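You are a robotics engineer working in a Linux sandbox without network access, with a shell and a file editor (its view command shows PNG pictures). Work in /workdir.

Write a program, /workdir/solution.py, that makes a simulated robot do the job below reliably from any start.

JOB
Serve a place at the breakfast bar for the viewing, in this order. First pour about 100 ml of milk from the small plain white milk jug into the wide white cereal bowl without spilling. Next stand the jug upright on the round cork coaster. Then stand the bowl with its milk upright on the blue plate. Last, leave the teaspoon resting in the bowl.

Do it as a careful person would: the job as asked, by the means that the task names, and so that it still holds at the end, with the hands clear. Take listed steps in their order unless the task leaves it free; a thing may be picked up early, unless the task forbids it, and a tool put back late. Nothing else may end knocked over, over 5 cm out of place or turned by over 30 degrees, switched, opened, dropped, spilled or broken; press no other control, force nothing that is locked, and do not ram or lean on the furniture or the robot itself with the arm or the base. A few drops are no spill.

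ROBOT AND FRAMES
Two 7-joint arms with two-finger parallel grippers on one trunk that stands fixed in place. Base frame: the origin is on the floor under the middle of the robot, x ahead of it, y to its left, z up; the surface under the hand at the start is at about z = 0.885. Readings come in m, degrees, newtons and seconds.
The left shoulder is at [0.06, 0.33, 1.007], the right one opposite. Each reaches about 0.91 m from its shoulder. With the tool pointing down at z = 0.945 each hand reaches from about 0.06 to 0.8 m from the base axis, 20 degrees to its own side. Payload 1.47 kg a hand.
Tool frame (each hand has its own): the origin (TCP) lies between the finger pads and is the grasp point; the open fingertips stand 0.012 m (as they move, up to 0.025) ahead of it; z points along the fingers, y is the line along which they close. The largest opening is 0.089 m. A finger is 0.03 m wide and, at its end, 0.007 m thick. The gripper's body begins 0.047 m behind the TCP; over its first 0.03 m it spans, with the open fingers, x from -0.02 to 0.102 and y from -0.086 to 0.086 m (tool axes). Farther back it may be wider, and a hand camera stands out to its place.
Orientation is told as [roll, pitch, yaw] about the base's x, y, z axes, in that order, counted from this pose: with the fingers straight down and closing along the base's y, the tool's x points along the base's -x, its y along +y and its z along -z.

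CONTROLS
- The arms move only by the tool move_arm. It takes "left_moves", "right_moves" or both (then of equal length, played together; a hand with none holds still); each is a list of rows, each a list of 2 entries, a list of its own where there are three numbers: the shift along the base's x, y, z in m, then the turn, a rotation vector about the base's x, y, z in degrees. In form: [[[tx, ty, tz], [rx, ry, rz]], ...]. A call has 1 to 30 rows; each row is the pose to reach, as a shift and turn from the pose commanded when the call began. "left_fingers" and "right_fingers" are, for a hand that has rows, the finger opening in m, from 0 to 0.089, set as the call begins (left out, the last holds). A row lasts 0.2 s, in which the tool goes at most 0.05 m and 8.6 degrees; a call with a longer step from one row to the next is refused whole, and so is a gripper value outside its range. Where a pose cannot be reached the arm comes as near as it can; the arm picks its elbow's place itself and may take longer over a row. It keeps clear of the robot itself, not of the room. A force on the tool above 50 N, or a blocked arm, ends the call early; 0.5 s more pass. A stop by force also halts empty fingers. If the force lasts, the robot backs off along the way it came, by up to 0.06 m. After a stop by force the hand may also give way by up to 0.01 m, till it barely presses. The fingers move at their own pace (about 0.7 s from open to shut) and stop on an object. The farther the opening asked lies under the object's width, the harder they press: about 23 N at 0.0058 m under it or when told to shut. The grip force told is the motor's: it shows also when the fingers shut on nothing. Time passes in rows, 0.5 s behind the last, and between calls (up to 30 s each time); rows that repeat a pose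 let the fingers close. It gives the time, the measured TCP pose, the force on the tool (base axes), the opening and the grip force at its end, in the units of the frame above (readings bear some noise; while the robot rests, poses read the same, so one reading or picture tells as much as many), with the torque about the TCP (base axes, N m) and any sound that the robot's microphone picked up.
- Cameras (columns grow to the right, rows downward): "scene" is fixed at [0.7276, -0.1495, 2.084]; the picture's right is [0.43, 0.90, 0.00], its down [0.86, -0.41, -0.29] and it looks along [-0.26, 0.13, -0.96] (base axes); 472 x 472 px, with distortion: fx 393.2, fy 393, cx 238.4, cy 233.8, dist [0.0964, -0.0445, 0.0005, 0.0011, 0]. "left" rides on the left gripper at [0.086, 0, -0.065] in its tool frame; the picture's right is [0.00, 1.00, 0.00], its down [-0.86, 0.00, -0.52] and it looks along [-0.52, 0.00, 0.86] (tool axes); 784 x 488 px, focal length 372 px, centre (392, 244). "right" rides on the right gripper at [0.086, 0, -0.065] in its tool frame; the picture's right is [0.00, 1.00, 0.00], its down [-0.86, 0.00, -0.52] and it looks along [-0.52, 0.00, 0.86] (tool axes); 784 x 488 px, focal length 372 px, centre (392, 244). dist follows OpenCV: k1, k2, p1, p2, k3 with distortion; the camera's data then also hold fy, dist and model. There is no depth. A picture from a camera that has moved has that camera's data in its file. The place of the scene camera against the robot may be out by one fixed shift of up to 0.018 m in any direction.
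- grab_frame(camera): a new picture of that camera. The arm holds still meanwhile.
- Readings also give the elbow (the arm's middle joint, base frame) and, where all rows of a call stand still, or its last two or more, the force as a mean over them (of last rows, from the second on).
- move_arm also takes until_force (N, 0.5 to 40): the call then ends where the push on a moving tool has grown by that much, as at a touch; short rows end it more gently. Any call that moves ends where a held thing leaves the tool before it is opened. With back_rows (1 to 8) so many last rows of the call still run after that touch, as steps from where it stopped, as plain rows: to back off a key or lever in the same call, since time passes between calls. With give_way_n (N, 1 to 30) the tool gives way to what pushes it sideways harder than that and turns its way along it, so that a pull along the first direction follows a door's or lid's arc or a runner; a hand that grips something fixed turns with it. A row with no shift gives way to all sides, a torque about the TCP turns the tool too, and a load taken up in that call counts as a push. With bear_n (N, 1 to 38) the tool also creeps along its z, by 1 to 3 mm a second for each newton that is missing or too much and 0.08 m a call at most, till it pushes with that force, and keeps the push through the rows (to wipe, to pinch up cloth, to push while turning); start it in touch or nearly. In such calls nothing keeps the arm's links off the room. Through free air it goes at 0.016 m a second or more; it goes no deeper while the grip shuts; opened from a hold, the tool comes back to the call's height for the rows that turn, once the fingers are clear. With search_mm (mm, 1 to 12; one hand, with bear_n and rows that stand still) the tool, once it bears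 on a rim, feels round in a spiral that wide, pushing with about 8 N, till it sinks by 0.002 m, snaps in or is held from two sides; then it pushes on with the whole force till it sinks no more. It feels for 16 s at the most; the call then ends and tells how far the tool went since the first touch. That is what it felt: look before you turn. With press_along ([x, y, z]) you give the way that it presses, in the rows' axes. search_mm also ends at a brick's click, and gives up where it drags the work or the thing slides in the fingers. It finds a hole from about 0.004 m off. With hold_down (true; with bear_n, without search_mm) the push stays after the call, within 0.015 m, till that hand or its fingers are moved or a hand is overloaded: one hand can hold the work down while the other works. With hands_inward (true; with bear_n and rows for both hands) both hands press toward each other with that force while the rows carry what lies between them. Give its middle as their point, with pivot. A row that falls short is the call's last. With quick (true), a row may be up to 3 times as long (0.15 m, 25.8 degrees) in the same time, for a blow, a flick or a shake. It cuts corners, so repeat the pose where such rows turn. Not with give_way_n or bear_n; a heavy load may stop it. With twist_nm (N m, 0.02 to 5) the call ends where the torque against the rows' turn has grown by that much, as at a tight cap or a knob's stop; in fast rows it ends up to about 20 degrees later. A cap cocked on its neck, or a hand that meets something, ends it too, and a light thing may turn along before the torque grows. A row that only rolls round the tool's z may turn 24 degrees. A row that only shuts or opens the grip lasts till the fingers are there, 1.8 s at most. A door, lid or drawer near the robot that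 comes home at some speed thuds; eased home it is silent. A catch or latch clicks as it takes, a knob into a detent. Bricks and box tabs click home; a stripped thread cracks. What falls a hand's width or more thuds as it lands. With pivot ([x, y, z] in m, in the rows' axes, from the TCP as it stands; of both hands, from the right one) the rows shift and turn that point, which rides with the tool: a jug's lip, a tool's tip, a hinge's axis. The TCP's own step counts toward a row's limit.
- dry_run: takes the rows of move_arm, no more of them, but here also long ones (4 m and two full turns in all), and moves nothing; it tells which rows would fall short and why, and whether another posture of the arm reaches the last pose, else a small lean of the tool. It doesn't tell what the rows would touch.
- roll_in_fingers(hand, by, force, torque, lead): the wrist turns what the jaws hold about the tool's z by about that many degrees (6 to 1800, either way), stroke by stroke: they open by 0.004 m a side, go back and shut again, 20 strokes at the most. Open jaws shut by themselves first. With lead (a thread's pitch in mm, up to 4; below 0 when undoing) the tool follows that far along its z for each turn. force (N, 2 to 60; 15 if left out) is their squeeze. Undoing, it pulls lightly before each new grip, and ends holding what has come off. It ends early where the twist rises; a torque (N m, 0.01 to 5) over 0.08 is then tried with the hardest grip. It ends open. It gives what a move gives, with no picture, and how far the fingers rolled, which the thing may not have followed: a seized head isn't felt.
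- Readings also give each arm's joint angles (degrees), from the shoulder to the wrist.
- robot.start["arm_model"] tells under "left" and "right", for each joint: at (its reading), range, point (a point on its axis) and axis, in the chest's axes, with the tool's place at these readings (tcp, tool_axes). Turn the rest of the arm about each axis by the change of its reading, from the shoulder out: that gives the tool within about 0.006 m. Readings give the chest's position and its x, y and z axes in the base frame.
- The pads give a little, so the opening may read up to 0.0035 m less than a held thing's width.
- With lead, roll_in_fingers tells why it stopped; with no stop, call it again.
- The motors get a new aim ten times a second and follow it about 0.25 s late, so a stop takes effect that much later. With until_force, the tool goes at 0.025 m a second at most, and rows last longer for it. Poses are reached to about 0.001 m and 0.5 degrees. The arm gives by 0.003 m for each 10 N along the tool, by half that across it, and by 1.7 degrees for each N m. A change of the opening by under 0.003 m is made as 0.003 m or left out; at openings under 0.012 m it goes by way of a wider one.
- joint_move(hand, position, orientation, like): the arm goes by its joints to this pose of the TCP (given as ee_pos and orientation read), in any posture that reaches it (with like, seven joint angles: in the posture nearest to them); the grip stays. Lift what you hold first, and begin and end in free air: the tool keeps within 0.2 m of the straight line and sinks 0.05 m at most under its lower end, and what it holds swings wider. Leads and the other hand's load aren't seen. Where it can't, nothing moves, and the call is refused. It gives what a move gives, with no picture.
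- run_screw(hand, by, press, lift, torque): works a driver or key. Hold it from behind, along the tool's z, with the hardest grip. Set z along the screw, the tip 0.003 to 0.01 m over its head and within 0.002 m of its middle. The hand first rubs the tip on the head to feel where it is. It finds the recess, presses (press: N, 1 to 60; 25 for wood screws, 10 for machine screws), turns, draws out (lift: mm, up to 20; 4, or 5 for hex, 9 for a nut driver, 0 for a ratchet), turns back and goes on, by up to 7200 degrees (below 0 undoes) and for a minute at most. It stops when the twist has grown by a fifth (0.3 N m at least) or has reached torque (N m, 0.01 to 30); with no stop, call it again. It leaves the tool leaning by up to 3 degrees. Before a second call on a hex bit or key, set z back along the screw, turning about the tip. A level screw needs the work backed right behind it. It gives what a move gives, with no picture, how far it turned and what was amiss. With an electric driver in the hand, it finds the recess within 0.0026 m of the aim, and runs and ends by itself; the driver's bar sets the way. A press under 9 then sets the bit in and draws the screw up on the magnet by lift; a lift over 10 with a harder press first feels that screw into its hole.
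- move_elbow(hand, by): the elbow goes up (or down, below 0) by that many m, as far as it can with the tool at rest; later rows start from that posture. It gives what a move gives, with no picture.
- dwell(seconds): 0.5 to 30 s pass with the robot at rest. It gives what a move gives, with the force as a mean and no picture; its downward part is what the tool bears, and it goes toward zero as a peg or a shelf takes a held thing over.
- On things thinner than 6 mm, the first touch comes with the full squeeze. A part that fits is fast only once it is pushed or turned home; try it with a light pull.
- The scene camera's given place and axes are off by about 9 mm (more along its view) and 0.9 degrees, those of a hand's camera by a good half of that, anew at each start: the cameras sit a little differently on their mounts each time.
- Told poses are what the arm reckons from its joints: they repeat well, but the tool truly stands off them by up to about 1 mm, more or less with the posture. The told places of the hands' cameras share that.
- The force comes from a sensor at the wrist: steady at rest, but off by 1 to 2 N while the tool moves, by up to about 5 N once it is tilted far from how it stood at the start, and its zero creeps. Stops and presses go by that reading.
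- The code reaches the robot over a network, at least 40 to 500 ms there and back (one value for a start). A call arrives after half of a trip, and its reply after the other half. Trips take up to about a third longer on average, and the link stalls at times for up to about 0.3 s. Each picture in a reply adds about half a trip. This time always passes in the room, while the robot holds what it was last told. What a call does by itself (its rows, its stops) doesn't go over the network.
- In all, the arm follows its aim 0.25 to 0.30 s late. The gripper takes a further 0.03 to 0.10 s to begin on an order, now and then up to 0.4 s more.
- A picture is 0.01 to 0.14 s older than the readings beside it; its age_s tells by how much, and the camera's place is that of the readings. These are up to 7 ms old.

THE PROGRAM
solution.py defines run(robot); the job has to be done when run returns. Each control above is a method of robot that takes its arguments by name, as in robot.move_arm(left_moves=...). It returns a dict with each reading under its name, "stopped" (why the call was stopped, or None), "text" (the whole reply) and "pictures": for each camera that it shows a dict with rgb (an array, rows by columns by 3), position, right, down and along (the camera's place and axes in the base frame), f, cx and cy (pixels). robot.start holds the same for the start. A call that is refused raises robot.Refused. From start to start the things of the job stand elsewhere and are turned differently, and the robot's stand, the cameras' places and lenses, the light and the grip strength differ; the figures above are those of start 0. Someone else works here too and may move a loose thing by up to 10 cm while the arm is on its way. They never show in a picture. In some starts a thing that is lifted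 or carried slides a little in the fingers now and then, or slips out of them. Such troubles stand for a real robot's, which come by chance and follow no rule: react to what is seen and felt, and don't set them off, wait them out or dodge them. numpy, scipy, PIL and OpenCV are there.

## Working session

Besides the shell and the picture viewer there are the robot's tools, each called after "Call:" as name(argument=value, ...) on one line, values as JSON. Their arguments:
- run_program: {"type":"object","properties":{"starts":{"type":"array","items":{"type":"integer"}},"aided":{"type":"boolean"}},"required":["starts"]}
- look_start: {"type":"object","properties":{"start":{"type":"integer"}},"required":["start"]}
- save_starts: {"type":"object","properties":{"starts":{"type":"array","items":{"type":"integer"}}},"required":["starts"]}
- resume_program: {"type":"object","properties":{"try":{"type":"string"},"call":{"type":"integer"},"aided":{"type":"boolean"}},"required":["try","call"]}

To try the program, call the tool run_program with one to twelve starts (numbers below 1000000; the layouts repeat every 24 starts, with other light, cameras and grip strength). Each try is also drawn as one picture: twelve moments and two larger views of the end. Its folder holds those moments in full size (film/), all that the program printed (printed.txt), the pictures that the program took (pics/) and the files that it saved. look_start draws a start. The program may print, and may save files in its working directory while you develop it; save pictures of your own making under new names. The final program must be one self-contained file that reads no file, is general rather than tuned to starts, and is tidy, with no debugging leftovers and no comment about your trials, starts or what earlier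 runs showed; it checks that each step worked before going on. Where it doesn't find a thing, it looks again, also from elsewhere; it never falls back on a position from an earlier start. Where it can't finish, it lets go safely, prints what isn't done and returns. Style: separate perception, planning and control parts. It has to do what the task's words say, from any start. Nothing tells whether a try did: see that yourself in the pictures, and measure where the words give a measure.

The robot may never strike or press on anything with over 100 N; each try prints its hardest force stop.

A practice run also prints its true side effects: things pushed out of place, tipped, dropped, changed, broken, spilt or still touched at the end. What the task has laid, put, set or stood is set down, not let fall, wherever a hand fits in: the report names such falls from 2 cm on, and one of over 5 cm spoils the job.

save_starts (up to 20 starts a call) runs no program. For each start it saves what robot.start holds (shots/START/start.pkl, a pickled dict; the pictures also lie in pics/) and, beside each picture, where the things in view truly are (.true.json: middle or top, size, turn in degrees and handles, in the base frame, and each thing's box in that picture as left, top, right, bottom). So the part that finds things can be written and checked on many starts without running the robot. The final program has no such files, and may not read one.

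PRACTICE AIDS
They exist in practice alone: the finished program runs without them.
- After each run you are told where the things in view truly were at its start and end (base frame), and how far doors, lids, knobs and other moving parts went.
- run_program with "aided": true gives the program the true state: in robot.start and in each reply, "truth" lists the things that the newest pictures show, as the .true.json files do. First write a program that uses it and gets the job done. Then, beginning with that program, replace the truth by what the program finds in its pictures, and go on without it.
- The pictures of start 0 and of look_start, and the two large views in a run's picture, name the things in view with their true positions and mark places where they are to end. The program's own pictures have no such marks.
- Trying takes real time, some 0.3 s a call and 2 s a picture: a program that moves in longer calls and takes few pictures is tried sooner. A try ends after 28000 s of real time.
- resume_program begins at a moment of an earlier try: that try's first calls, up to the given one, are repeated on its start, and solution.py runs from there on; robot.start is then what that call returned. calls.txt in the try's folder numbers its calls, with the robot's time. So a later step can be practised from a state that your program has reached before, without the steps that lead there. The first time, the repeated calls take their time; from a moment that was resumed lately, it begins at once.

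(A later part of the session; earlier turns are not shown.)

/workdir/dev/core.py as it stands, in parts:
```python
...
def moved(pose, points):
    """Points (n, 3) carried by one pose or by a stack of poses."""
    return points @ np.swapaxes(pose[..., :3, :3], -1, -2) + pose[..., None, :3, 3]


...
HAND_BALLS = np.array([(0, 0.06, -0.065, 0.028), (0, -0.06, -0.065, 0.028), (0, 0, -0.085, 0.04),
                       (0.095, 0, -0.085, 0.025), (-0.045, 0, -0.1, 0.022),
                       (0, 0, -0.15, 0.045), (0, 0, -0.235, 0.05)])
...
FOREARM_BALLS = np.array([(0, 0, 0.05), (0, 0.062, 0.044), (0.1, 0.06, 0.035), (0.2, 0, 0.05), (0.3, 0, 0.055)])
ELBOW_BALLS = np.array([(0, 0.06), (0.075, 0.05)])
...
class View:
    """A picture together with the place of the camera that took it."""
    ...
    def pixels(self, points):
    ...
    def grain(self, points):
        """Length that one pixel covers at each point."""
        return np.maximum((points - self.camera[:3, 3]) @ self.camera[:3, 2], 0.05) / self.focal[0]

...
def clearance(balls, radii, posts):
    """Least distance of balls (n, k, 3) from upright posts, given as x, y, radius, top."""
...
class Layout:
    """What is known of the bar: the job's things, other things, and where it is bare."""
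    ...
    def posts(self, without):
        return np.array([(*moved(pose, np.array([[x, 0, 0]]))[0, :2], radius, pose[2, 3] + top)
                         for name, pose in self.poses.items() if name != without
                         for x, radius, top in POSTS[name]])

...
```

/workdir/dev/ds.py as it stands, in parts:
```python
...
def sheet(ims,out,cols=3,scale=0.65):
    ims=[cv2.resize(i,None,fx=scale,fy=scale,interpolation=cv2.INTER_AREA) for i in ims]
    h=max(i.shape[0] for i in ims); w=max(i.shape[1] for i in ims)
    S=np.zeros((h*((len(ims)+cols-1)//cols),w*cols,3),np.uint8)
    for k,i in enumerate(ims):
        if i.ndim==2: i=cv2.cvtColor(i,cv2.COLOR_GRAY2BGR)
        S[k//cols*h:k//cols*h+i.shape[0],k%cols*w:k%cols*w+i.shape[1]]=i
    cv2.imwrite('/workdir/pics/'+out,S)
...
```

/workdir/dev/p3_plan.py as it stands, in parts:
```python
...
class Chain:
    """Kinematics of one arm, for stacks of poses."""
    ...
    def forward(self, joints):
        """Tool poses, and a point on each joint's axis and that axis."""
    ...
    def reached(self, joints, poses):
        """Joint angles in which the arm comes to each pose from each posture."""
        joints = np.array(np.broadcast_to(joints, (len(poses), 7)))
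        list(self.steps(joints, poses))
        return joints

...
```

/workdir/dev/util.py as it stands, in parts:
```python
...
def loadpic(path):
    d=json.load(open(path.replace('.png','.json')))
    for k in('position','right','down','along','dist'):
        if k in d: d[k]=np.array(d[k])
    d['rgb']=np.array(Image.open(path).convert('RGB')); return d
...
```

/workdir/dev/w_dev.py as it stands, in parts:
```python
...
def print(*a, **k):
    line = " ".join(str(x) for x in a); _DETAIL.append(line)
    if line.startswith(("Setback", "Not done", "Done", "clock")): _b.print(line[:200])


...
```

```bash
cd /workdir/dev; export OMP_NUM_THREADS=1; ls ../runs/043_start129/film; cat > t_hit.py <<'EOF'
from ds import *
run=sys.argv[1]; a,b=int(sys.argv[2]),int(sys.argv[3])
d=pickle.load(open(f'../shots/{int(run.split("start")[1])%24}/start.pkl','rb')); C={h:Chain(d,h) for h in('left','right')}
for e in pickle.load(open(f'../runs/{run}/log.pkl','rb')):
    if e['kind']=='plan': L=Layout(e['poses'],e['clutter'],e['bare'])
    if e['kind']=='move' and a<=e['call']<=b:
        c=C[e['hand']]; J=np.radians(np.array([e['a'],e['b']])); P=c.reached(J[0],e['p1'][None])
        for lab,j in (('actual',J[1:]),('pred',P)):
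            tools,points,axes=c.forward(j)
            balls=np.concatenate([moved(tools,HAND_BALLS[:,:3]),points[:,4:5]+FOREARM_BALLS[:,:2]@axes[:,4:6],points[:,3:4]+ELBOW_BALLS[:,:1]@axes[:,3:4]],1); radii=np.r_[HAND_BALLS[:,-1],FOREARM_BALLS[:,-1],ELBOW_BALLS[:,-1]]
            cl=[clearance(balls[:,k:k+1],radii[k:k+1],L.posts('jug'))[0] for k in range(7,len(radii))]
            print(e['call'],lab,np.degrees(j[0]).round(),'tcp',e['p1'][:3,3].round(3),'elbow',points[0,3].round(3),'wrist',points[0,4].round(3),(np.array(cl)*1000).round(),e['force'] if lab=='actual' else '')
EOF
python3 t_hit.py 043_start129 85 100
```

```text
00_0s.png
01_50s.png
02_72s.png
03_97s.png
04_127s.png
05_153s.png
06_192s.png
07_229s.png
08_292s.png
09_368s.png
10_434s.png
11_525s.png
87 actual [ 86. -52. -95.  98.   7.  68. -86.] tcp [ 0.586 -0.464  1.047] elbow [ 0.095 -0.567  1.184] wrist [ 0.439 -0.634  1.176] [213. 252. 263. 252. 302. 304. 336.] [-0.3, 0.5, -2.9]
87 pred [ 86. -51. -96.  98.   8.  68. -87.] tcp [ 0.586 -0.464  1.047] elbow [ 0.096 -0.563  1.189] wrist [ 0.44  -0.633  1.177] [214. 253. 263. 251. 301. 305. 336.] 
88 actual [ 141.  -64. -112.   53.   -2.   65.  -72.] tcp [ 0.798 -0.297  1.048] elbow [ 0.302 -0.465  1.117] wrist [ 0.65  -0.478  1.16 ] [213. 254. 322. 317. 312. 111. 181.] [-0.4, 0.6, -2.7]
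88 pred [ 141.  -64. -113.   53.   -1.   65.  -73.] tcp [ 0.798 -0.297  1.048] elbow [ 0.302 -0.462  1.119] wrist [ 0.65  -0.477  1.16 ] [214. 255. 323. 316. 311. 112. 182.] 
90 actual [ 136.  -60. -112.   63.    0.   58.  -75.] tcp [ 0.789 -0.295  1.047] elbow [ 0.283 -0.479  1.136] wrist [ 0.633 -0.469  1.159] [202. 245. 305. 292. 274. 136. 201.] [-0.6, 0.7, -2.6]
90 pred [ 135.  -61. -110.   63.   -2.   58.  -74.] tcp [ 0.789 -0.295  1.047] elbow [ 0.284 -0.482  1.132] wrist [ 0.634 -0.469  1.158] [201. 243. 304. 292. 274. 133. 199.] 
93 actual [ 140.  -79. -100.   81.    3.   27.  -88.] tcp [ 0.796 -0.126  0.982] elbow [ 0.315 -0.476  1.054] wrist [ 0.627 -0.318  1.024] [122. 165. 184.  62.  37.  49. 126.] [-0.3, 0.6, -2.9]
93 pred [ 140.  -78. -101.   81.    7.   27.  -90.] tcp [ 0.796 -0.126  0.982] elbow [ 0.315 -0.474  1.06 ] wrist [ 0.628 -0.318  1.027] [123. 168. 184.  61.  35.  55. 132.] 
95 actual [ 140.  -79. -100.   81.    3.   27.  -88.] tcp [ 0.795 -0.127  0.982] elbow [ 0.315 -0.476  1.053] wrist [ 0.628 -0.32   1.023] [121. 164. 184.  62.  37.  48. 126.] [-0.1, 0.5, -2.7]
95 pred [ 140.  -79. -100.   81.    3.   27.  -88.] tcp [ 0.795 -0.127  0.982] elbow [ 0.315 -0.476  1.053] wrist [ 0.628 -0.32   1.023] [121. 164. 184.  62.  37.  48. 126.] 
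96 actual [ 140.  -81. -100.   81.    2.   26.  -91.] tcp [ 0.798 -0.133  0.968] elbow [ 0.315 -0.479  1.042] wrist [ 0.628 -0.323  1.009] [115. 155. 173.  48.  22.  39. 116.] [-0.2, 0.5, -3.1]
96 pred [ 140.  -81. -100.   81.    2.   26.  -91.] tcp [ 0.798 -0.133  0.968] elbow [ 0.315 -0.479  1.043] wrist [ 0.628 -0.323  1.009] [115. 155. 173.  48.  21.  40. 117.] 
99 actual [135. -81. -97.  85.   1.  56. -93.] tcp [ 0.664 -0.089  0.973] elbow [ 0.303 -0.497  1.048] wrist [ 0.615 -0.339  1.022] [103. 147. 199.  73.  42.  54. 127.] [-0.3, 0.3, -2.5]
99 pred [135. -81. -98.  85.   1.  56. -93.] tcp [ 0.664 -0.089  0.973] elbow [ 0.303 -0.497  1.048] wrist [ 0.615 -0.338  1.021] [103. 147. 198.  72.  41.  55. 127.] 
```

View /workdir/runs/043_start129/film.png

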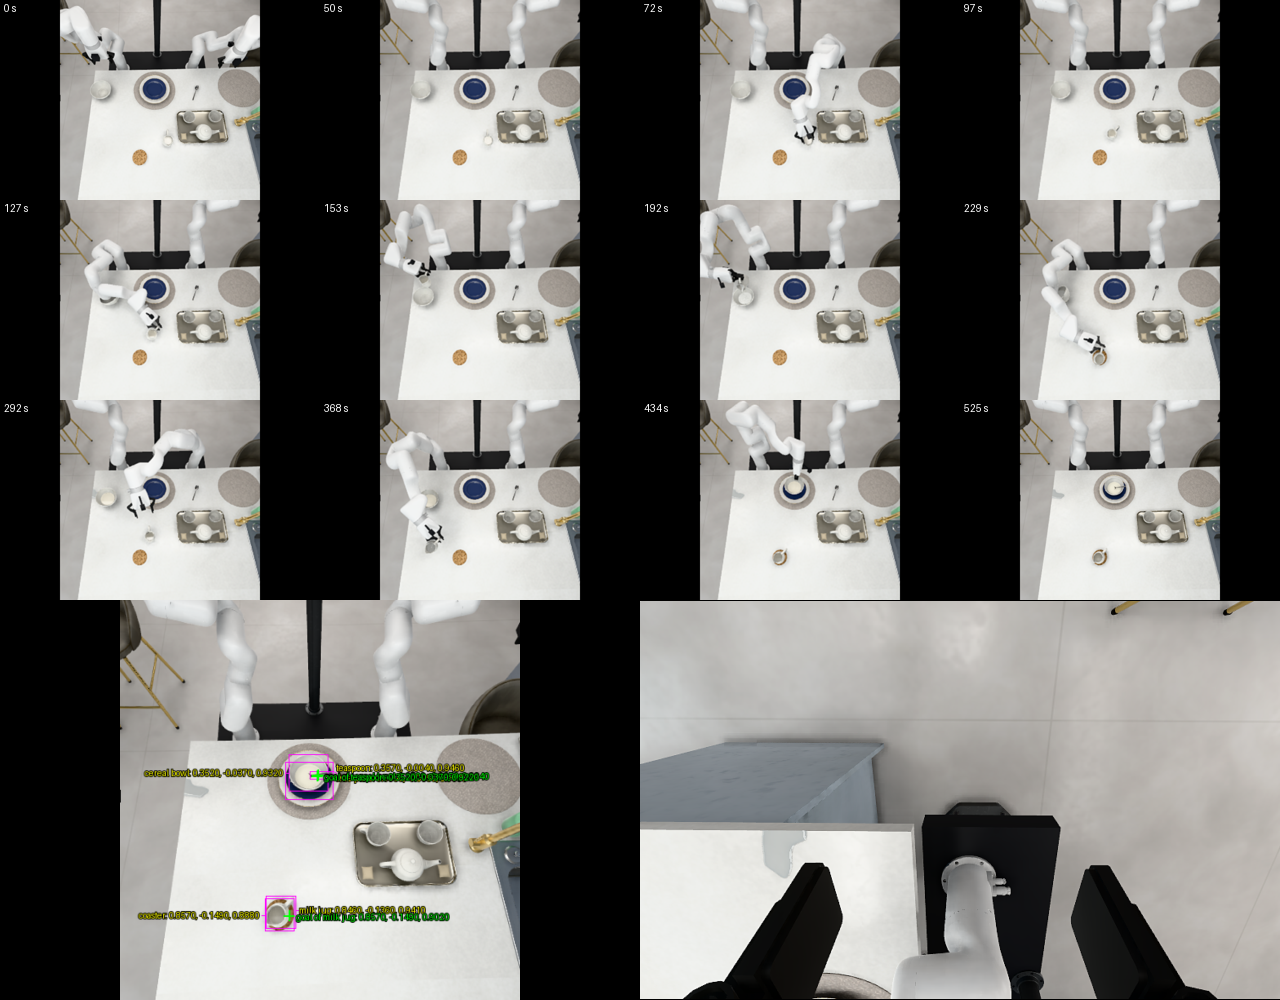

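```bash
cd /workdir/dev; export OMP_NUM_THREADS=1; cat t_arm.py | head -40; python3 - <<'EOF'
from ds import *
d=pickle.load(open('../shots/9/start.pkl','rb')); c=Chain(d,'right')
j=np.radians([[140.,-81,-100,81,2,26,-91]]); t,p,a=c.forward(j)
print(p[0].round(3)); print(a[0].round(3))
print(p[0,4]+FOREARM_BALLS[:,:2]@a[0,4:6]); print(p[0,3]+ELBOW_BALLS[:,:1]@a[0,3:4])
print(d['arm_model']['right'])
im=cv2.imread('../runs/043_start129/film/07_229s.png'); print(im.shape); cv2.imwrite('../pics/a.png',cv2.resize(im[:,:],None,fx=2,fy=2,interpolation=cv2.INTER_CUBIC))
EOF
```

```text
from ds import *
import pickle
ims=[]
def overlay(im,v,ch,J,k):
    tool,pts,axes=ch.forward(np.radians([J])); pts,axes=pts[0],axes[0]
    def P(p): return tuple(np.round((v.pixels(p)+0.5)*k).astype(int))
    for j,col in ((1,(255,0,255)),(3,(0,0,255)),(5,(0,160,0))):
        cv2.line(im,P(pts[j]-0.1*axes[j]),P(pts[j]+0.1*axes[j]),col,1)
        for d in (-0.1,-0.05,0,0.05,0.1): cv2.circle(im,P(pts[j]+d*axes[j]),4 if d>0 else 2,col,-1)
    cv2.line(im,P(pts[4]),P(pts[4]+0.34*axes[4]),(255,0,0),1)
    for d in (0.1,0.2,0.3): cv2.circle(im,P(pts[4]+d*axes[4]),2,(255,0,0),-1)
    cv2.line(im,P(pts[6]),P(tool[0,:3,3]),(255,0,0),1)
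for s in (0,6):
    st=pickle.load(open(f'/workdir/shots/{s}/start.pkl','rb'))
    v=View(st['pictures']['scene']); k=2.6
    im=cv2.resize(cv2.cvtColor(st['pictures']['scene']['rgb'],cv2.COLOR_RGB2BGR),None,fx=k,fy=k,interpolation=cv2.INTER_CUBIC)
    im=(255*(im/255.)**2.2).astype(np.uint8)
    for h in ('left','right'): overlay(im,v,Chain(st,h),st[h+'_joint angles'],k)
    ims.append(im[100:1000,350:1100])
sheet(ims,'arm.png',2,1)
[[ 0.06  -0.33   1.007]
 [ 0.06  -0.33   1.007]
 [ 0.282 -0.516  1.053]
 [ 0.316 -0.477  1.044]
 [ 0.628 -0.32   1.008]
 [ 0.628 -0.32   1.008]
 [ 0.736 -0.263  0.995]]
[[ 0.     0.     1.   ]
 [-0.643 -0.766  0.   ]
 [ 0.756 -0.635  0.156]
 [-0.006  0.232  0.973]
 [ 0.764  0.628 -0.145]
 [ 0.016  0.206  0.978]
 [ 0.405  0.894 -0.195]]
[[ 0.6277 -0.3197  1.0082]
 [ 0.6287 -0.3069  1.0689]
 [ 0.7051 -0.2445  1.0524]
 [ 0.7806 -0.194   0.9792]
 [ 0.857  -0.1312  0.9647]]
[[ 0.316  -0.4773  1.0439]
 [ 0.3155 -0.4599  1.1168]]
{'at': [-72.64, -30.35, 34.85, 95.27, 17.78, 109.66, 144.26], 'range': [[-175.0, 175.0], [-116.0, 118.0], [-175.0, 175.0], [-3.0, 181.0], [-175.0, 175.0], [-95.0, 178.0], [-175.0, 175.0]], 'point': [[0.06, -0.33, 0.0], [0.06, -0.33, 0.0], [0.0158, -0.1887, 0.2528], [0.0556, -0.2152, 0.2746], [0.3121, -0.3692, 0.4584], [0.3121, -0.3692, 0.4584], [0.3737, -0.4132, 0.3612]], 'axis': [[0.0, 0.0, 1.0], [0.9545, 0.2983, 0.0], [-0.1507, 0.4823, 0.863], [0.6362, 0.7155, -0.2887], [0.7673, -0.5476, 0.3337], [0.5812, 0.8138, -0.0009], [-0.0029, 0.0009, -1.0]], 'slides': [False, False, False, False, False, False, False], 'tcp': [0.3733, -0.4131, 0.2114], 'tool_axes': [[-1.0, -0.0037, 0.0029], [-0.0037, 1.0, 0.0009], [-0.0029, 0.0009, -1.0]]}
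(400, 640, 3)
```

View /workdir/pics/a.png

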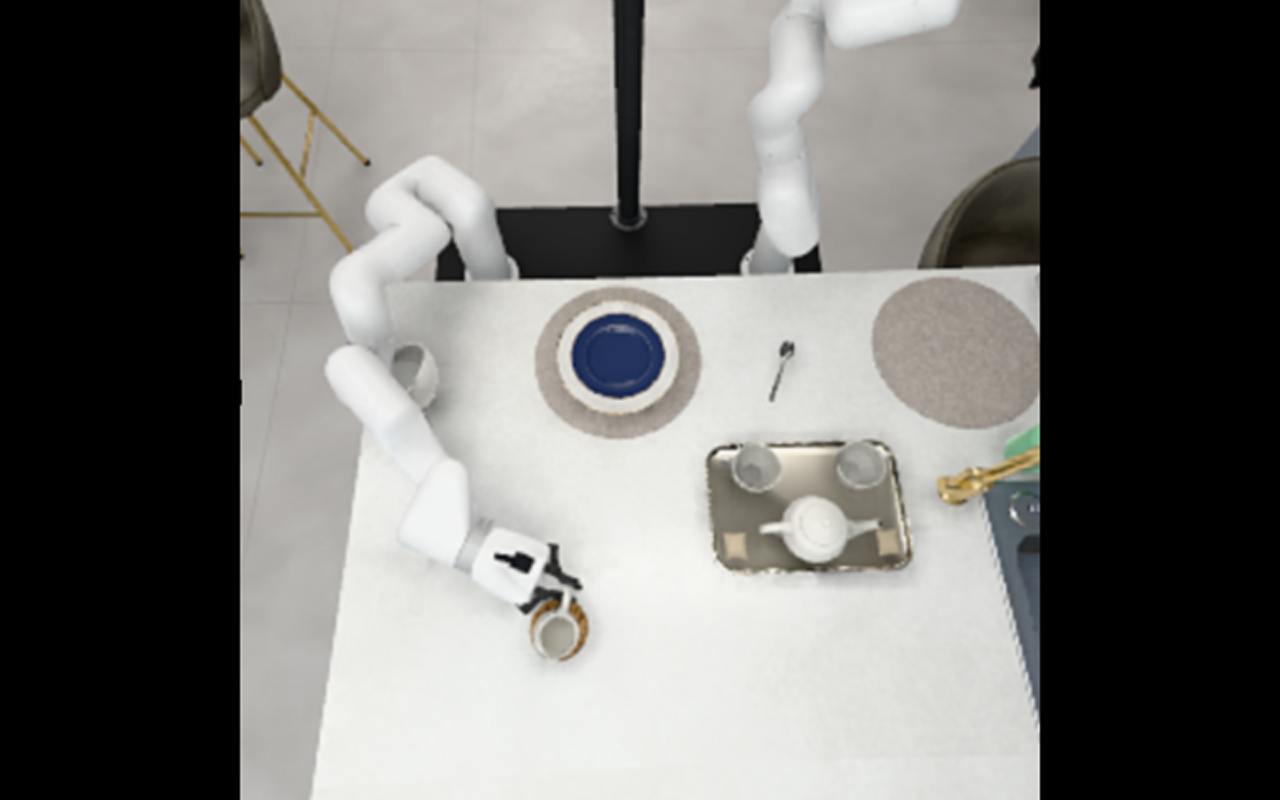

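```bash
cd /workdir/dev; export OMP_NUM_THREADS=1; grep -n "FOREARM_BALLS" old*/p*.py | cut -c1-220; python3 - <<'EOF'
from ds import *
for s in (0,1,6,9):
    d=pickle.load(open(f'../shots/{s}/start.pkl','rb'))
    for h in ('left','right'):
        c=Chain(d,h); t,p,a=c.forward(np.radians([d[h+'_joint angles']])); p,a=p[0],a[0]
        print(s,h,round((p[4]-p[3])@a[4],3),round((p[2]-p[1])@a[2],3), (p[3]-p[2]).round(3), np.linalg.norm(np.cross(p[4]-p[3],a[4])).round(4))
EOF
```

```text
old5/p0_head.py:222:FOREARM_BALLS = np.array([(0, 0, 0.05), (0, 0.062, 0.044), (0.1, 0.06, 0.035), (0.2, 0, 0.05), (0.3, 0, 0.055)])
old5/p4_plan.py:128:                                points[:, 4:5] + FOREARM_BALLS[:, :2] @ axes[:, 4:6],
old5/p4_plan.py:130:        radii = np.r_[HAND_BALLS[:, -1], FOREARM_BALLS[:, -1], ELBOW_BALLS[:, -1]]
old6/p0_head.py:222:FOREARM_BALLS = np.array([(0, 0, 0.05), (0, 0.062, 0.044), (0.1, 0.06, 0.035), (0.2, 0, 0.05), (0.3, 0, 0.055)])
old6/p4_plan.py:128:                                points[:, 4:5] + FOREARM_BALLS[:, :2] @ axes[:, 4:6],
old6/p4_plan.py:130:        radii = np.r_[HAND_BALLS[:, -1], FOREARM_BALLS[:, -1], ELBOW_BALLS[:, -1]]
0 left -0.343 -0.293 [ 0.041 -0.033  0.003] 0.0775
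0 right 0.342 0.293 [0.034 0.031 0.025] 0.0775
1 left -0.342 -0.293 [ 0.039 -0.032  0.016] 0.0776
1 right 0.342 0.293 [0.035 0.034 0.02 ] 0.0775
6 left -0.343 -0.293 [ 0.037 -0.033  0.017] 0.0774
6 right 0.342 0.293 [0.039 0.031 0.016] 0.0775
9 left -0.343 -0.293 [0.046 0.022 0.011] 0.0775
9 right 0.342 0.293 [ 0.04  -0.026  0.022] 0.0774
```

```bash
cd /workdir/dev; export OMP_NUM_THREADS=1; cat > t_arm2.py <<'EOF'
from ds import *
def balls_of(ch,J):
    tools,points,axes=ch.forward(np.radians([J]))
    ax=axes.copy(); ax[:,4]*=np.sign(((points[:,3]-points[:,4])*axes[:,4]).sum())
    b=np.concatenate([moved(tools,HAND_BALLS[:,:3]),points[:,4:5]+FOREARM_BALLS[:,:2]@ax[:,4:6],points[:,3:4]+ELBOW_BALLS[:,:1]@ax[:,3:4]],1)[0]
    return b,np.r_[HAND_BALLS[:,-1],FOREARM_BALLS[:,-1],ELBOW_BALLS[:,-1]]
def overlay(im,v,ch,J,k):
    b,r=balls_of(ch,J)
    for i,(p,q) in enumerate(zip(b,r)):
        cv2.circle(im,tuple(np.round((v.pixels(p)+.5)*k).astype(int)),int(q/v.grain(p)*k),(255,0,0) if i<7 else (0,160,0) if i<12 else (0,0,255),1,cv2.LINE_AA)
ims=[]
for s in (0,6):
    st=pickle.load(open(f'/workdir/shots/{s}/start.pkl','rb'))
    v=View(st['pictures']['scene']); k=2.4
    im=cv2.resize(cv2.cvtColor(st['pictures']['scene']['rgb'],cv2.COLOR_RGB2BGR),None,fx=k,fy=k,interpolation=cv2.INTER_CUBIC)
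    im=(255*(im/255.)**2.2).astype(np.uint8)
    for h in ('left','right'): overlay(im,v,Chain(st,h),st[h+'_joint angles'],k)
    ims.append(im[50:900,280:1050])
sheet(ims,'arm.png',2,1)
EOF
python3 t_arm2.py
```

```text
(no output)
```

View /workdir/pics/arm.png

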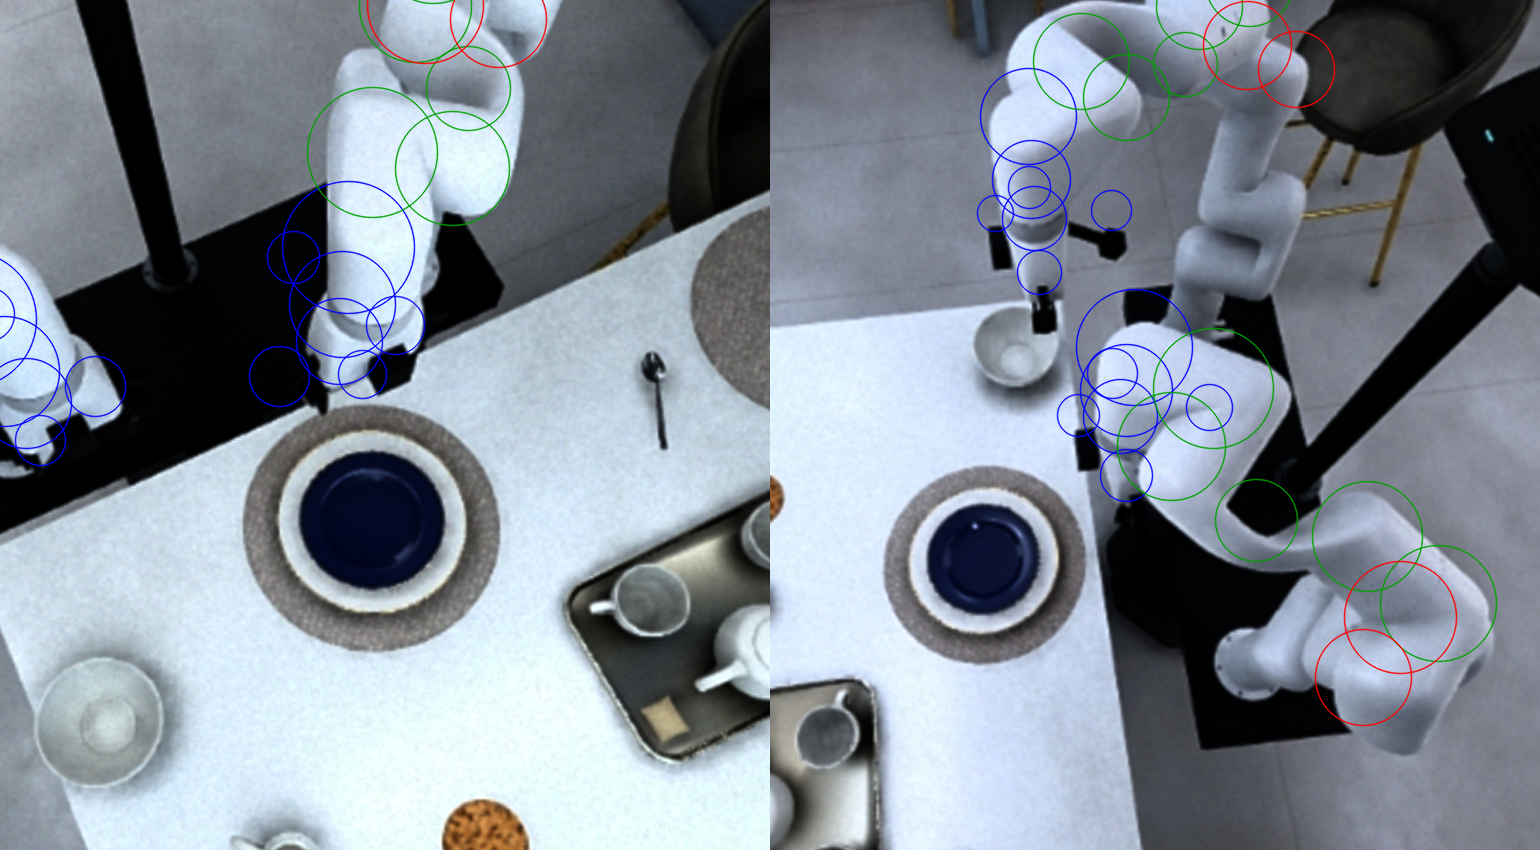

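```bash
cd /workdir/dev; export OMP_NUM_THREADS=1; cat >> t_arm2.py <<'EOF'
ims=[]
from util import loadpic
st=pickle.load(open(f'/workdir/shots/9/start.pkl','rb'))
v=View(loadpic('/workdir/runs/043_start129/pics/000_scene.png')); k=2.4
im=cv2.imread('../runs/043_start129/film/07_229s.png')[:,120:520]; im=cv2.resize(im,(int(472*k),)*2,interpolation=cv2.INTER_CUBIC); im=(255*(im/255.)**2.2).astype(np.uint8)
overlay(im,v,Chain(st,'right'),[140.,-81,-100,81,2,26,-91],k); ims.append(im[180:980,80:600])
for s in (9,3):
    st=pickle.load(open(f'/workdir/shots/{s}/start.pkl','rb'))
    v=View(st['pictures']['scene'])
    im=cv2.resize(cv2.cvtColor(st['pictures']['scene']['rgb'],cv2.COLOR_RGB2BGR),None,fx=k,fy=k,interpolation=cv2.INTER_CUBIC)
    im=(255*(im/255.)**2.2).astype(np.uint8); ch=Chain(st,'right')
    overlay(im,v,ch,st['right_joint angles'],k); c=np.clip(((v.pixels(balls_of(ch,st['right_joint angles'])[0]).mean(axis=0))*k).astype(int)-(260,400),0,(1132-520,1132-800))
    ims.append(im[c[1]:c[1]+800,c[0]:c[0]+520])
sheet(ims,'arm.png',3,1)
EOF
python3 t_arm2.py
```

```text
(no output)
```

View /workdir/pics/arm.png

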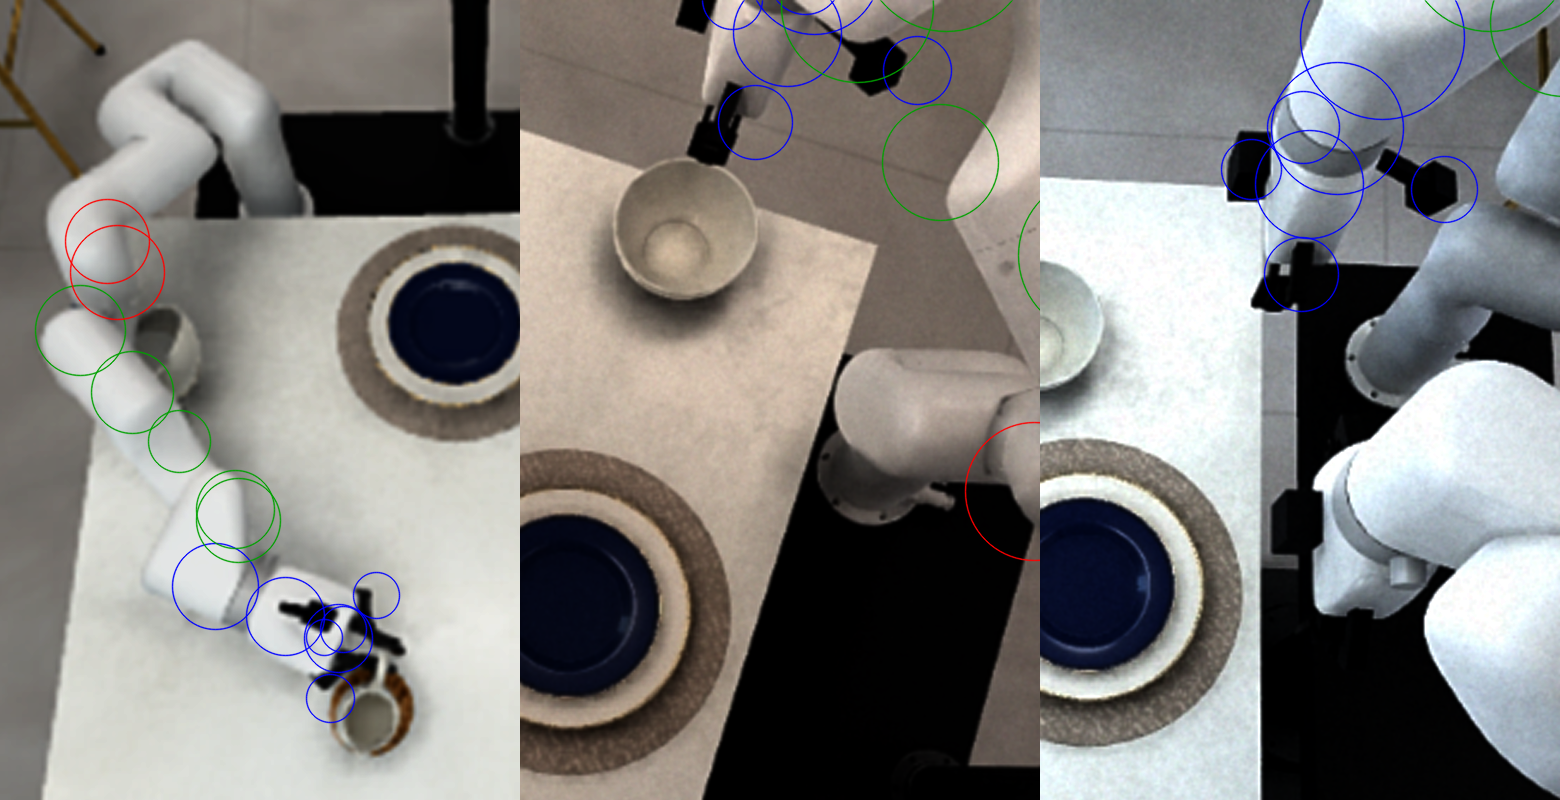

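```bash
cd /workdir/dev; wc -l p*.py w_dev.py; cat p0_head.py
```

```text
   241 p0_head.py
   236 p1_view.py
   262 p2_find.py
   135 p3_plan.py
   420 p4_plan.py
   166 p5_control.py
   512 p6_job.py
   274 w_dev.py
  2246 total
"""Serve a place at the breakfast bar.

Pour 100 ml of milk from the jug into the bowl, stand the jug on the coaster,
stand the bowl on the blue plate and leave the teaspoon resting in the bowl.

Parts: geometry, shapes, perception, planning, control, the job.
Lengths are in metres, angles in degrees; a pose is a 4 x 4 matrix.
"""
import contextlib
import copy
import itertools
from collections import namedtuple

import cv2
import numpy as np
from scipy.spatial.transform import Rotation

# =============================================================================
# Geometry
# =============================================================================

TOOL_DOWN = np.diag([-1.0, 1.0, -1.0])  # tool axes at orientation [0, 0, 0]
inv = np.linalg.inv


def pose_of(position=(0, 0, 0), axes=None):
    pose = np.eye(4)
    pose[:3, 3] = position
    if axes is not None:
        pose[:3, :3] = axes
    return pose


def shift(x=0.0, y=0.0, z=0.0):
    return pose_of((x, y, z))


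def turn(axis, angle):
    return pose_of(axes=Rotation.from_euler(axis, angle, degrees=True).as_matrix())


def about_z(angles):
    return Rotation.from_rotvec(np.outer(angles, (0, 0, 1)), degrees=True)


def standing(xy, height, heading=0.0):
    """Pose of an upright thing whose foot is at this place."""
    return shift(xy[0], xy[1], height) @ turn("z", heading)


def aimed(heading, pitch):
    """Tool pointing along a heading and pitched down, its camera on top."""
    return turn("z", heading) @ turn("y", pitch) @ pose_of(axes=[[0, 0, 1], [0, -1, 0], [1, 0, 0]])


def moved(pose, points):
    """Points (n, 3) carried by one pose or by a stack of poses."""
    return points @ np.swapaxes(pose[..., :3, :3], -1, -2) + pose[..., None, :3, 3]


def wrapped(angle):
    return (angle + 180.0) % 360.0 - 180.0


def bearing(vector):
    return np.degrees(np.arctan2(vector[..., 1], vector[..., 0]))


def heading_of(pose):
    return bearing(pose[..., :3, 0])


def tilt_of(pose):
    return np.degrees(np.arccos(np.clip(pose[2, 2], -1, 1)))


def pitch_of(pose):
    """How far a pose is tipped forward, about its own y."""
    return np.degrees(np.arctan2(-pose[2, 0], pose[2, 2]))


def dip_of(tools):
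    """How far tool poses point down."""
    return -np.degrees(np.arcsin(np.clip(tools[..., 2, 2], -1, 1)))


def upright(pose, height):
    """A pose that is pitched about its own y, set upright at a height."""
    return standing(pose[:2, 3], height, bearing(pose[:3, 1]) - 90)


def distance(a, b):
    return np.linalg.norm(a[:3, 3] - b[:3, 3])


def apart(a, b):
    """Level distance between two poses."""
    return np.linalg.norm(a[:2, 3] - b[:2, 3])


def turned_by(a, b):
    return np.degrees(Rotation.from_matrix(a[:3, :3] @ b[:3, :3].T).magnitude())


def ring(radius, height, count):
    angle = np.linspace(-np.pi, np.pi, count, endpoint=False)
    return np.c_[radius * np.cos(angle), radius * np.sin(angle), np.full(count, height)]


def box(xs, ys, zs):
    return np.array([(x, y, z) for x in xs for y in ys for z in zs], float)


# =============================================================================
# Shapes
#
# A thing's frame has its origin in the middle of its foot, with z up.  The
# jug's x points to its spout, the spoon's x from its handle to its head.
# =============================================================================

BAR = 0.885  # height of the bar top
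WORKPLACE, WORKPLACE_HALF = (0.6, 0.15), 0.75  # the square about all that the arms reach on it
ROBOT_FRONT = 0.27  # nearer than this, the robot's own body shows beside the bar
CLUTTER_HEIGHT = 0.14  # taken for other things on the bar

JUG_HEIGHT, JUG_RIM, JUG_WALL, JUG_SPOUT = 0.1, 0.0303, 0.0028, 0.0078
JUG_HANDLE = np.array([(-0.040, 0.0868), (-0.046, 0.0875), (-0.054, 0.0862), (-0.062, 0.082),
                       (-0.0676, 0.075), (-0.0706, 0.0655), (-0.070, 0.0577)])  # its middle: x, z
JUG_HANDLE_RADIUS, JUG_HANDLE_BREADTH = 0.0041, (0, 0.0017, 0)
JUG_EYE = (-0.047, 0, 0.063)  # the centre of the handle's bow
JUG_TILTS = (20, 30, 40, 50, 60, 70, 75, 80, 90, 95)
JUG_HOLDS = (215, 201, 180, 146, 96, 45, 25, 10, 0, -20)  # ml that stay in it at these tilts
BOWL_LEVELS = (0.008, 0.011, 0.017, 0.023, 0.028, 0.036, 0.05)
BOWL_RADII = (0.029, 0.0345, 0.0415, 0.047, 0.051, 0.0565, 0.064)  # inside, at these levels
BOWL_HOLDS = (0, 8, 31, 62, 94, 156, 291)  # ml up to these levels
BOWL_HEIGHT, BOWL_RIM, BOWL_WALL = 0.068, 0.0743, 0.002
COASTER_HEIGHT, COASTER_RIM = 0.006, 0.05
PLATE_HEIGHT, PLATE_RIM, PLATE_WELL = 0.0225, 0.0922, 0.013  # it lies on a larger plate
MAT_RIM = 0.17  # the place mat under the plates
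SPOON_HEIGHT = 0.008

# Edges to look for: points on a line, its direction there, how far to its right
# the edge shows (for a rounded rim or handle), by which vector a flattened handle
# is broader than that, and the sign of the change in brightness from left to
# right (0 where that isn't known).  The right of a ring is its outside.
Outline = namedtuple("Outline", "points tangents sides breadths signs")


def outline(points, side=0.0, sign=0, breadth=(0.0, 0.0, 0.0)):
    step, count = np.gradient(points, axis=0), len(points)
    return Outline(points, step / np.linalg.norm(step, axis=1, keepdims=True),
                   np.full(count, side), np.tile(breadth, (count, 1)), np.full(count, sign))


def joined(*outlines):
    return Outline(*(np.concatenate(parts) for parts in zip(*outlines)))


def carried(pose, shape):
    return shape._replace(points=moved(pose, shape.points), tangents=shape.tangents @ pose[:3, :3].T,
                          breadths=shape.breadths @ pose[:3, :3].T)


def jug_rim(inset, count):
    angle = np.linspace(-180, 180, count, endpoint=False)
    radius = JUG_RIM - inset + JUG_SPOUT * np.exp(-np.abs(angle / 21) ** 1.7)
    return ring(radius, JUG_HEIGHT - 0.0006, count)


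def jug_outline():
    along = np.linspace(0, len(JUG_HANDLE) - 1, 14)
    x, z = (np.interp(along, np.arange(len(JUG_HANDLE)), column) for column in JUG_HANDLE.T)
    return joined(outline(jug_rim(JUG_WALL, 72), sign=1),
                  *(outline(np.c_[x, 0 * x, z], side * JUG_HANDLE_RADIUS, breadth=JUG_HANDLE_BREADTH)
                    for side in (-1, 1)))


def bowl_outline():
    rim = ring(BOWL_RIM - BOWL_WALL / 2, BOWL_HEIGHT - 0.0005, 120)
    return joined(outline(rim, -BOWL_WALL, 1), outline(rim[::2], BOWL_WALL / 2))


def spoon_outline():
    x = np.linspace(-0.066, 0.018, 28)
    stem = np.c_[x, 0 * x, np.interp(x, (-0.04, -0.01, 0.018), (0.0052, 0.01, 0.0128))]
    width = np.interp(x, (-0.06, 0.015), (0.0036, 0.0013))
    end = ring(0.0036, 0.0052, 12)[3:10] * (-1, 1, 1) - (0.065, 0, 0)
    head = ring(1, SPOON_HEIGHT, 32)[2:-1] * (0.0226, 0.0141, 1) + (0.0464, 0, 0)
    return joined(outline(stem, width), outline(stem, -width), outline(end), outline(head))


def finger_outline():
    """Edges of the fully open fingers as the hand's camera sees them, in the tool frame."""
    edges = [np.linspace(start, end, 12) / 1000 for start, end in (
        ((10.6, 44.4, 10.8), (-11.8, 44.5, 10.8)), ((-15.5, 45.0, 7.0), (-15.6, 45.0, -12.5)),
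        ((14.6, 50.3, 10.8), (14.5, 47.3, 10.8)), ((14.5, 51.8, 1.1), (14.5, 51.7, 8.9)),
        ((14.6, 53.0, -16.5), (14.6, 53.0, -7.4)))]
    return joined(*(outline(edge * (1, side, 1), sign=side) for edge in edges for side in (1, -1)))


JUG_OUTLINE, BOWL_OUTLINE = jug_outline(), bowl_outline()
SPOON_OUTLINE = spoon_outline()
COASTER_OUTLINE = outline(ring(COASTER_RIM, COASTER_HEIGHT, 72), sign=-1)
PLATE_OUTLINE = outline(ring(PLATE_RIM, PLATE_HEIGHT, 120), sign=1)
FINGER_OUTLINE = finger_outline()

# The things as upright posts, each x, radius and top in the thing's frame.
POSTS = {"jug": [(0.003, 0.038, JUG_HEIGHT), (-0.05, 0.022, 0.091)],
         "bowl": [(0, BOWL_RIM, BOWL_HEIGHT)],
         "coaster": [(0, COASTER_RIM, COASTER_HEIGHT)],
         "plate": [(0, 0.125, 0.028), (0, MAT_RIM, 0.003)],
         "spoon": [(x, 0.025, 0.014) for x in (-0.047, 0, 0.047)]}
LOAD_RADIUS = 0.075  # nothing that is carried is wider

# The gripper's body and its camera as balls, each x, y, z and radius in the tool frame.
HAND_BALLS = np.array([(0, 0.06, -0.065, 0.028), (0, -0.06, -0.065, 0.028), (0, 0, -0.085, 0.04),
                       (0.095, 0, -0.085, 0.025), (-0.045, 0, -0.1, 0.022),
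                       (0, 0, -0.15, 0.045), (0, 0, -0.235, 0.05)])
OPEN = 0.089  # widest opening of the fingers
CAMERA, SIGHT = (0.086, 0, -0.065), (-0.44, 0, 0.9)  # its place, and a line from there past the fingers
# The arm as balls, each with its way from the wrist along the axes of the fifth and the sixth
# joint, or from the elbow along that of the fourth, and with its radius.
FOREARM_BALLS = np.array([(0, 0, 0.05), (0, 0.062, 0.044), (0.1, 0.06, 0.035), (0.2, 0, 0.05), (0.3, 0, 0.055)])
ELBOW_BALLS = np.array([(0, 0.06), (0.075, 0.05)])
MAST = (-0.09, 0.0, 0.04, 2.0)  # x, y, radius, top
OWN_COLUMN, PARKED_ARM = (0.07, 1.09), (0.11, 1.45)  # radius and top about a shoulder


# Points whose hull covers a thing.
HULLS = {"jug": np.r_[jug_rim(-0.001, 36), ring(0.036, 0.038, 24), ring(0.027, 0, 24)],
         "bowl": np.r_[ring(0.077, BOWL_HEIGHT, 36), ring(0.068, 0.038, 36), ring(0.045, 0.008, 24)],
         "spoon": box((-0.075, 0.07), (-0.008, 0.008), (0, 0.014))}


def finger_hulls(gap):
    """Points whose hulls cover the two fingers, in the tool frame."""
    tip = np.interp(gap, (0, 0.057, 0.089), (0.025, 0.022, 0.012))
    finger = np.r_[box((-0.016, 0.016), (gap / 2, gap / 2 + 0.009), (tip,)),
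                   box((-0.017, 0.017), (gap / 2, gap / 2 + 0.016), (tip - 0.025,)),
                   box((-0.019, 0.019), (gap / 2, gap / 2 + 0.035), (tip - 0.055,))]
    return finger, finger * (1, -1, 1)
```

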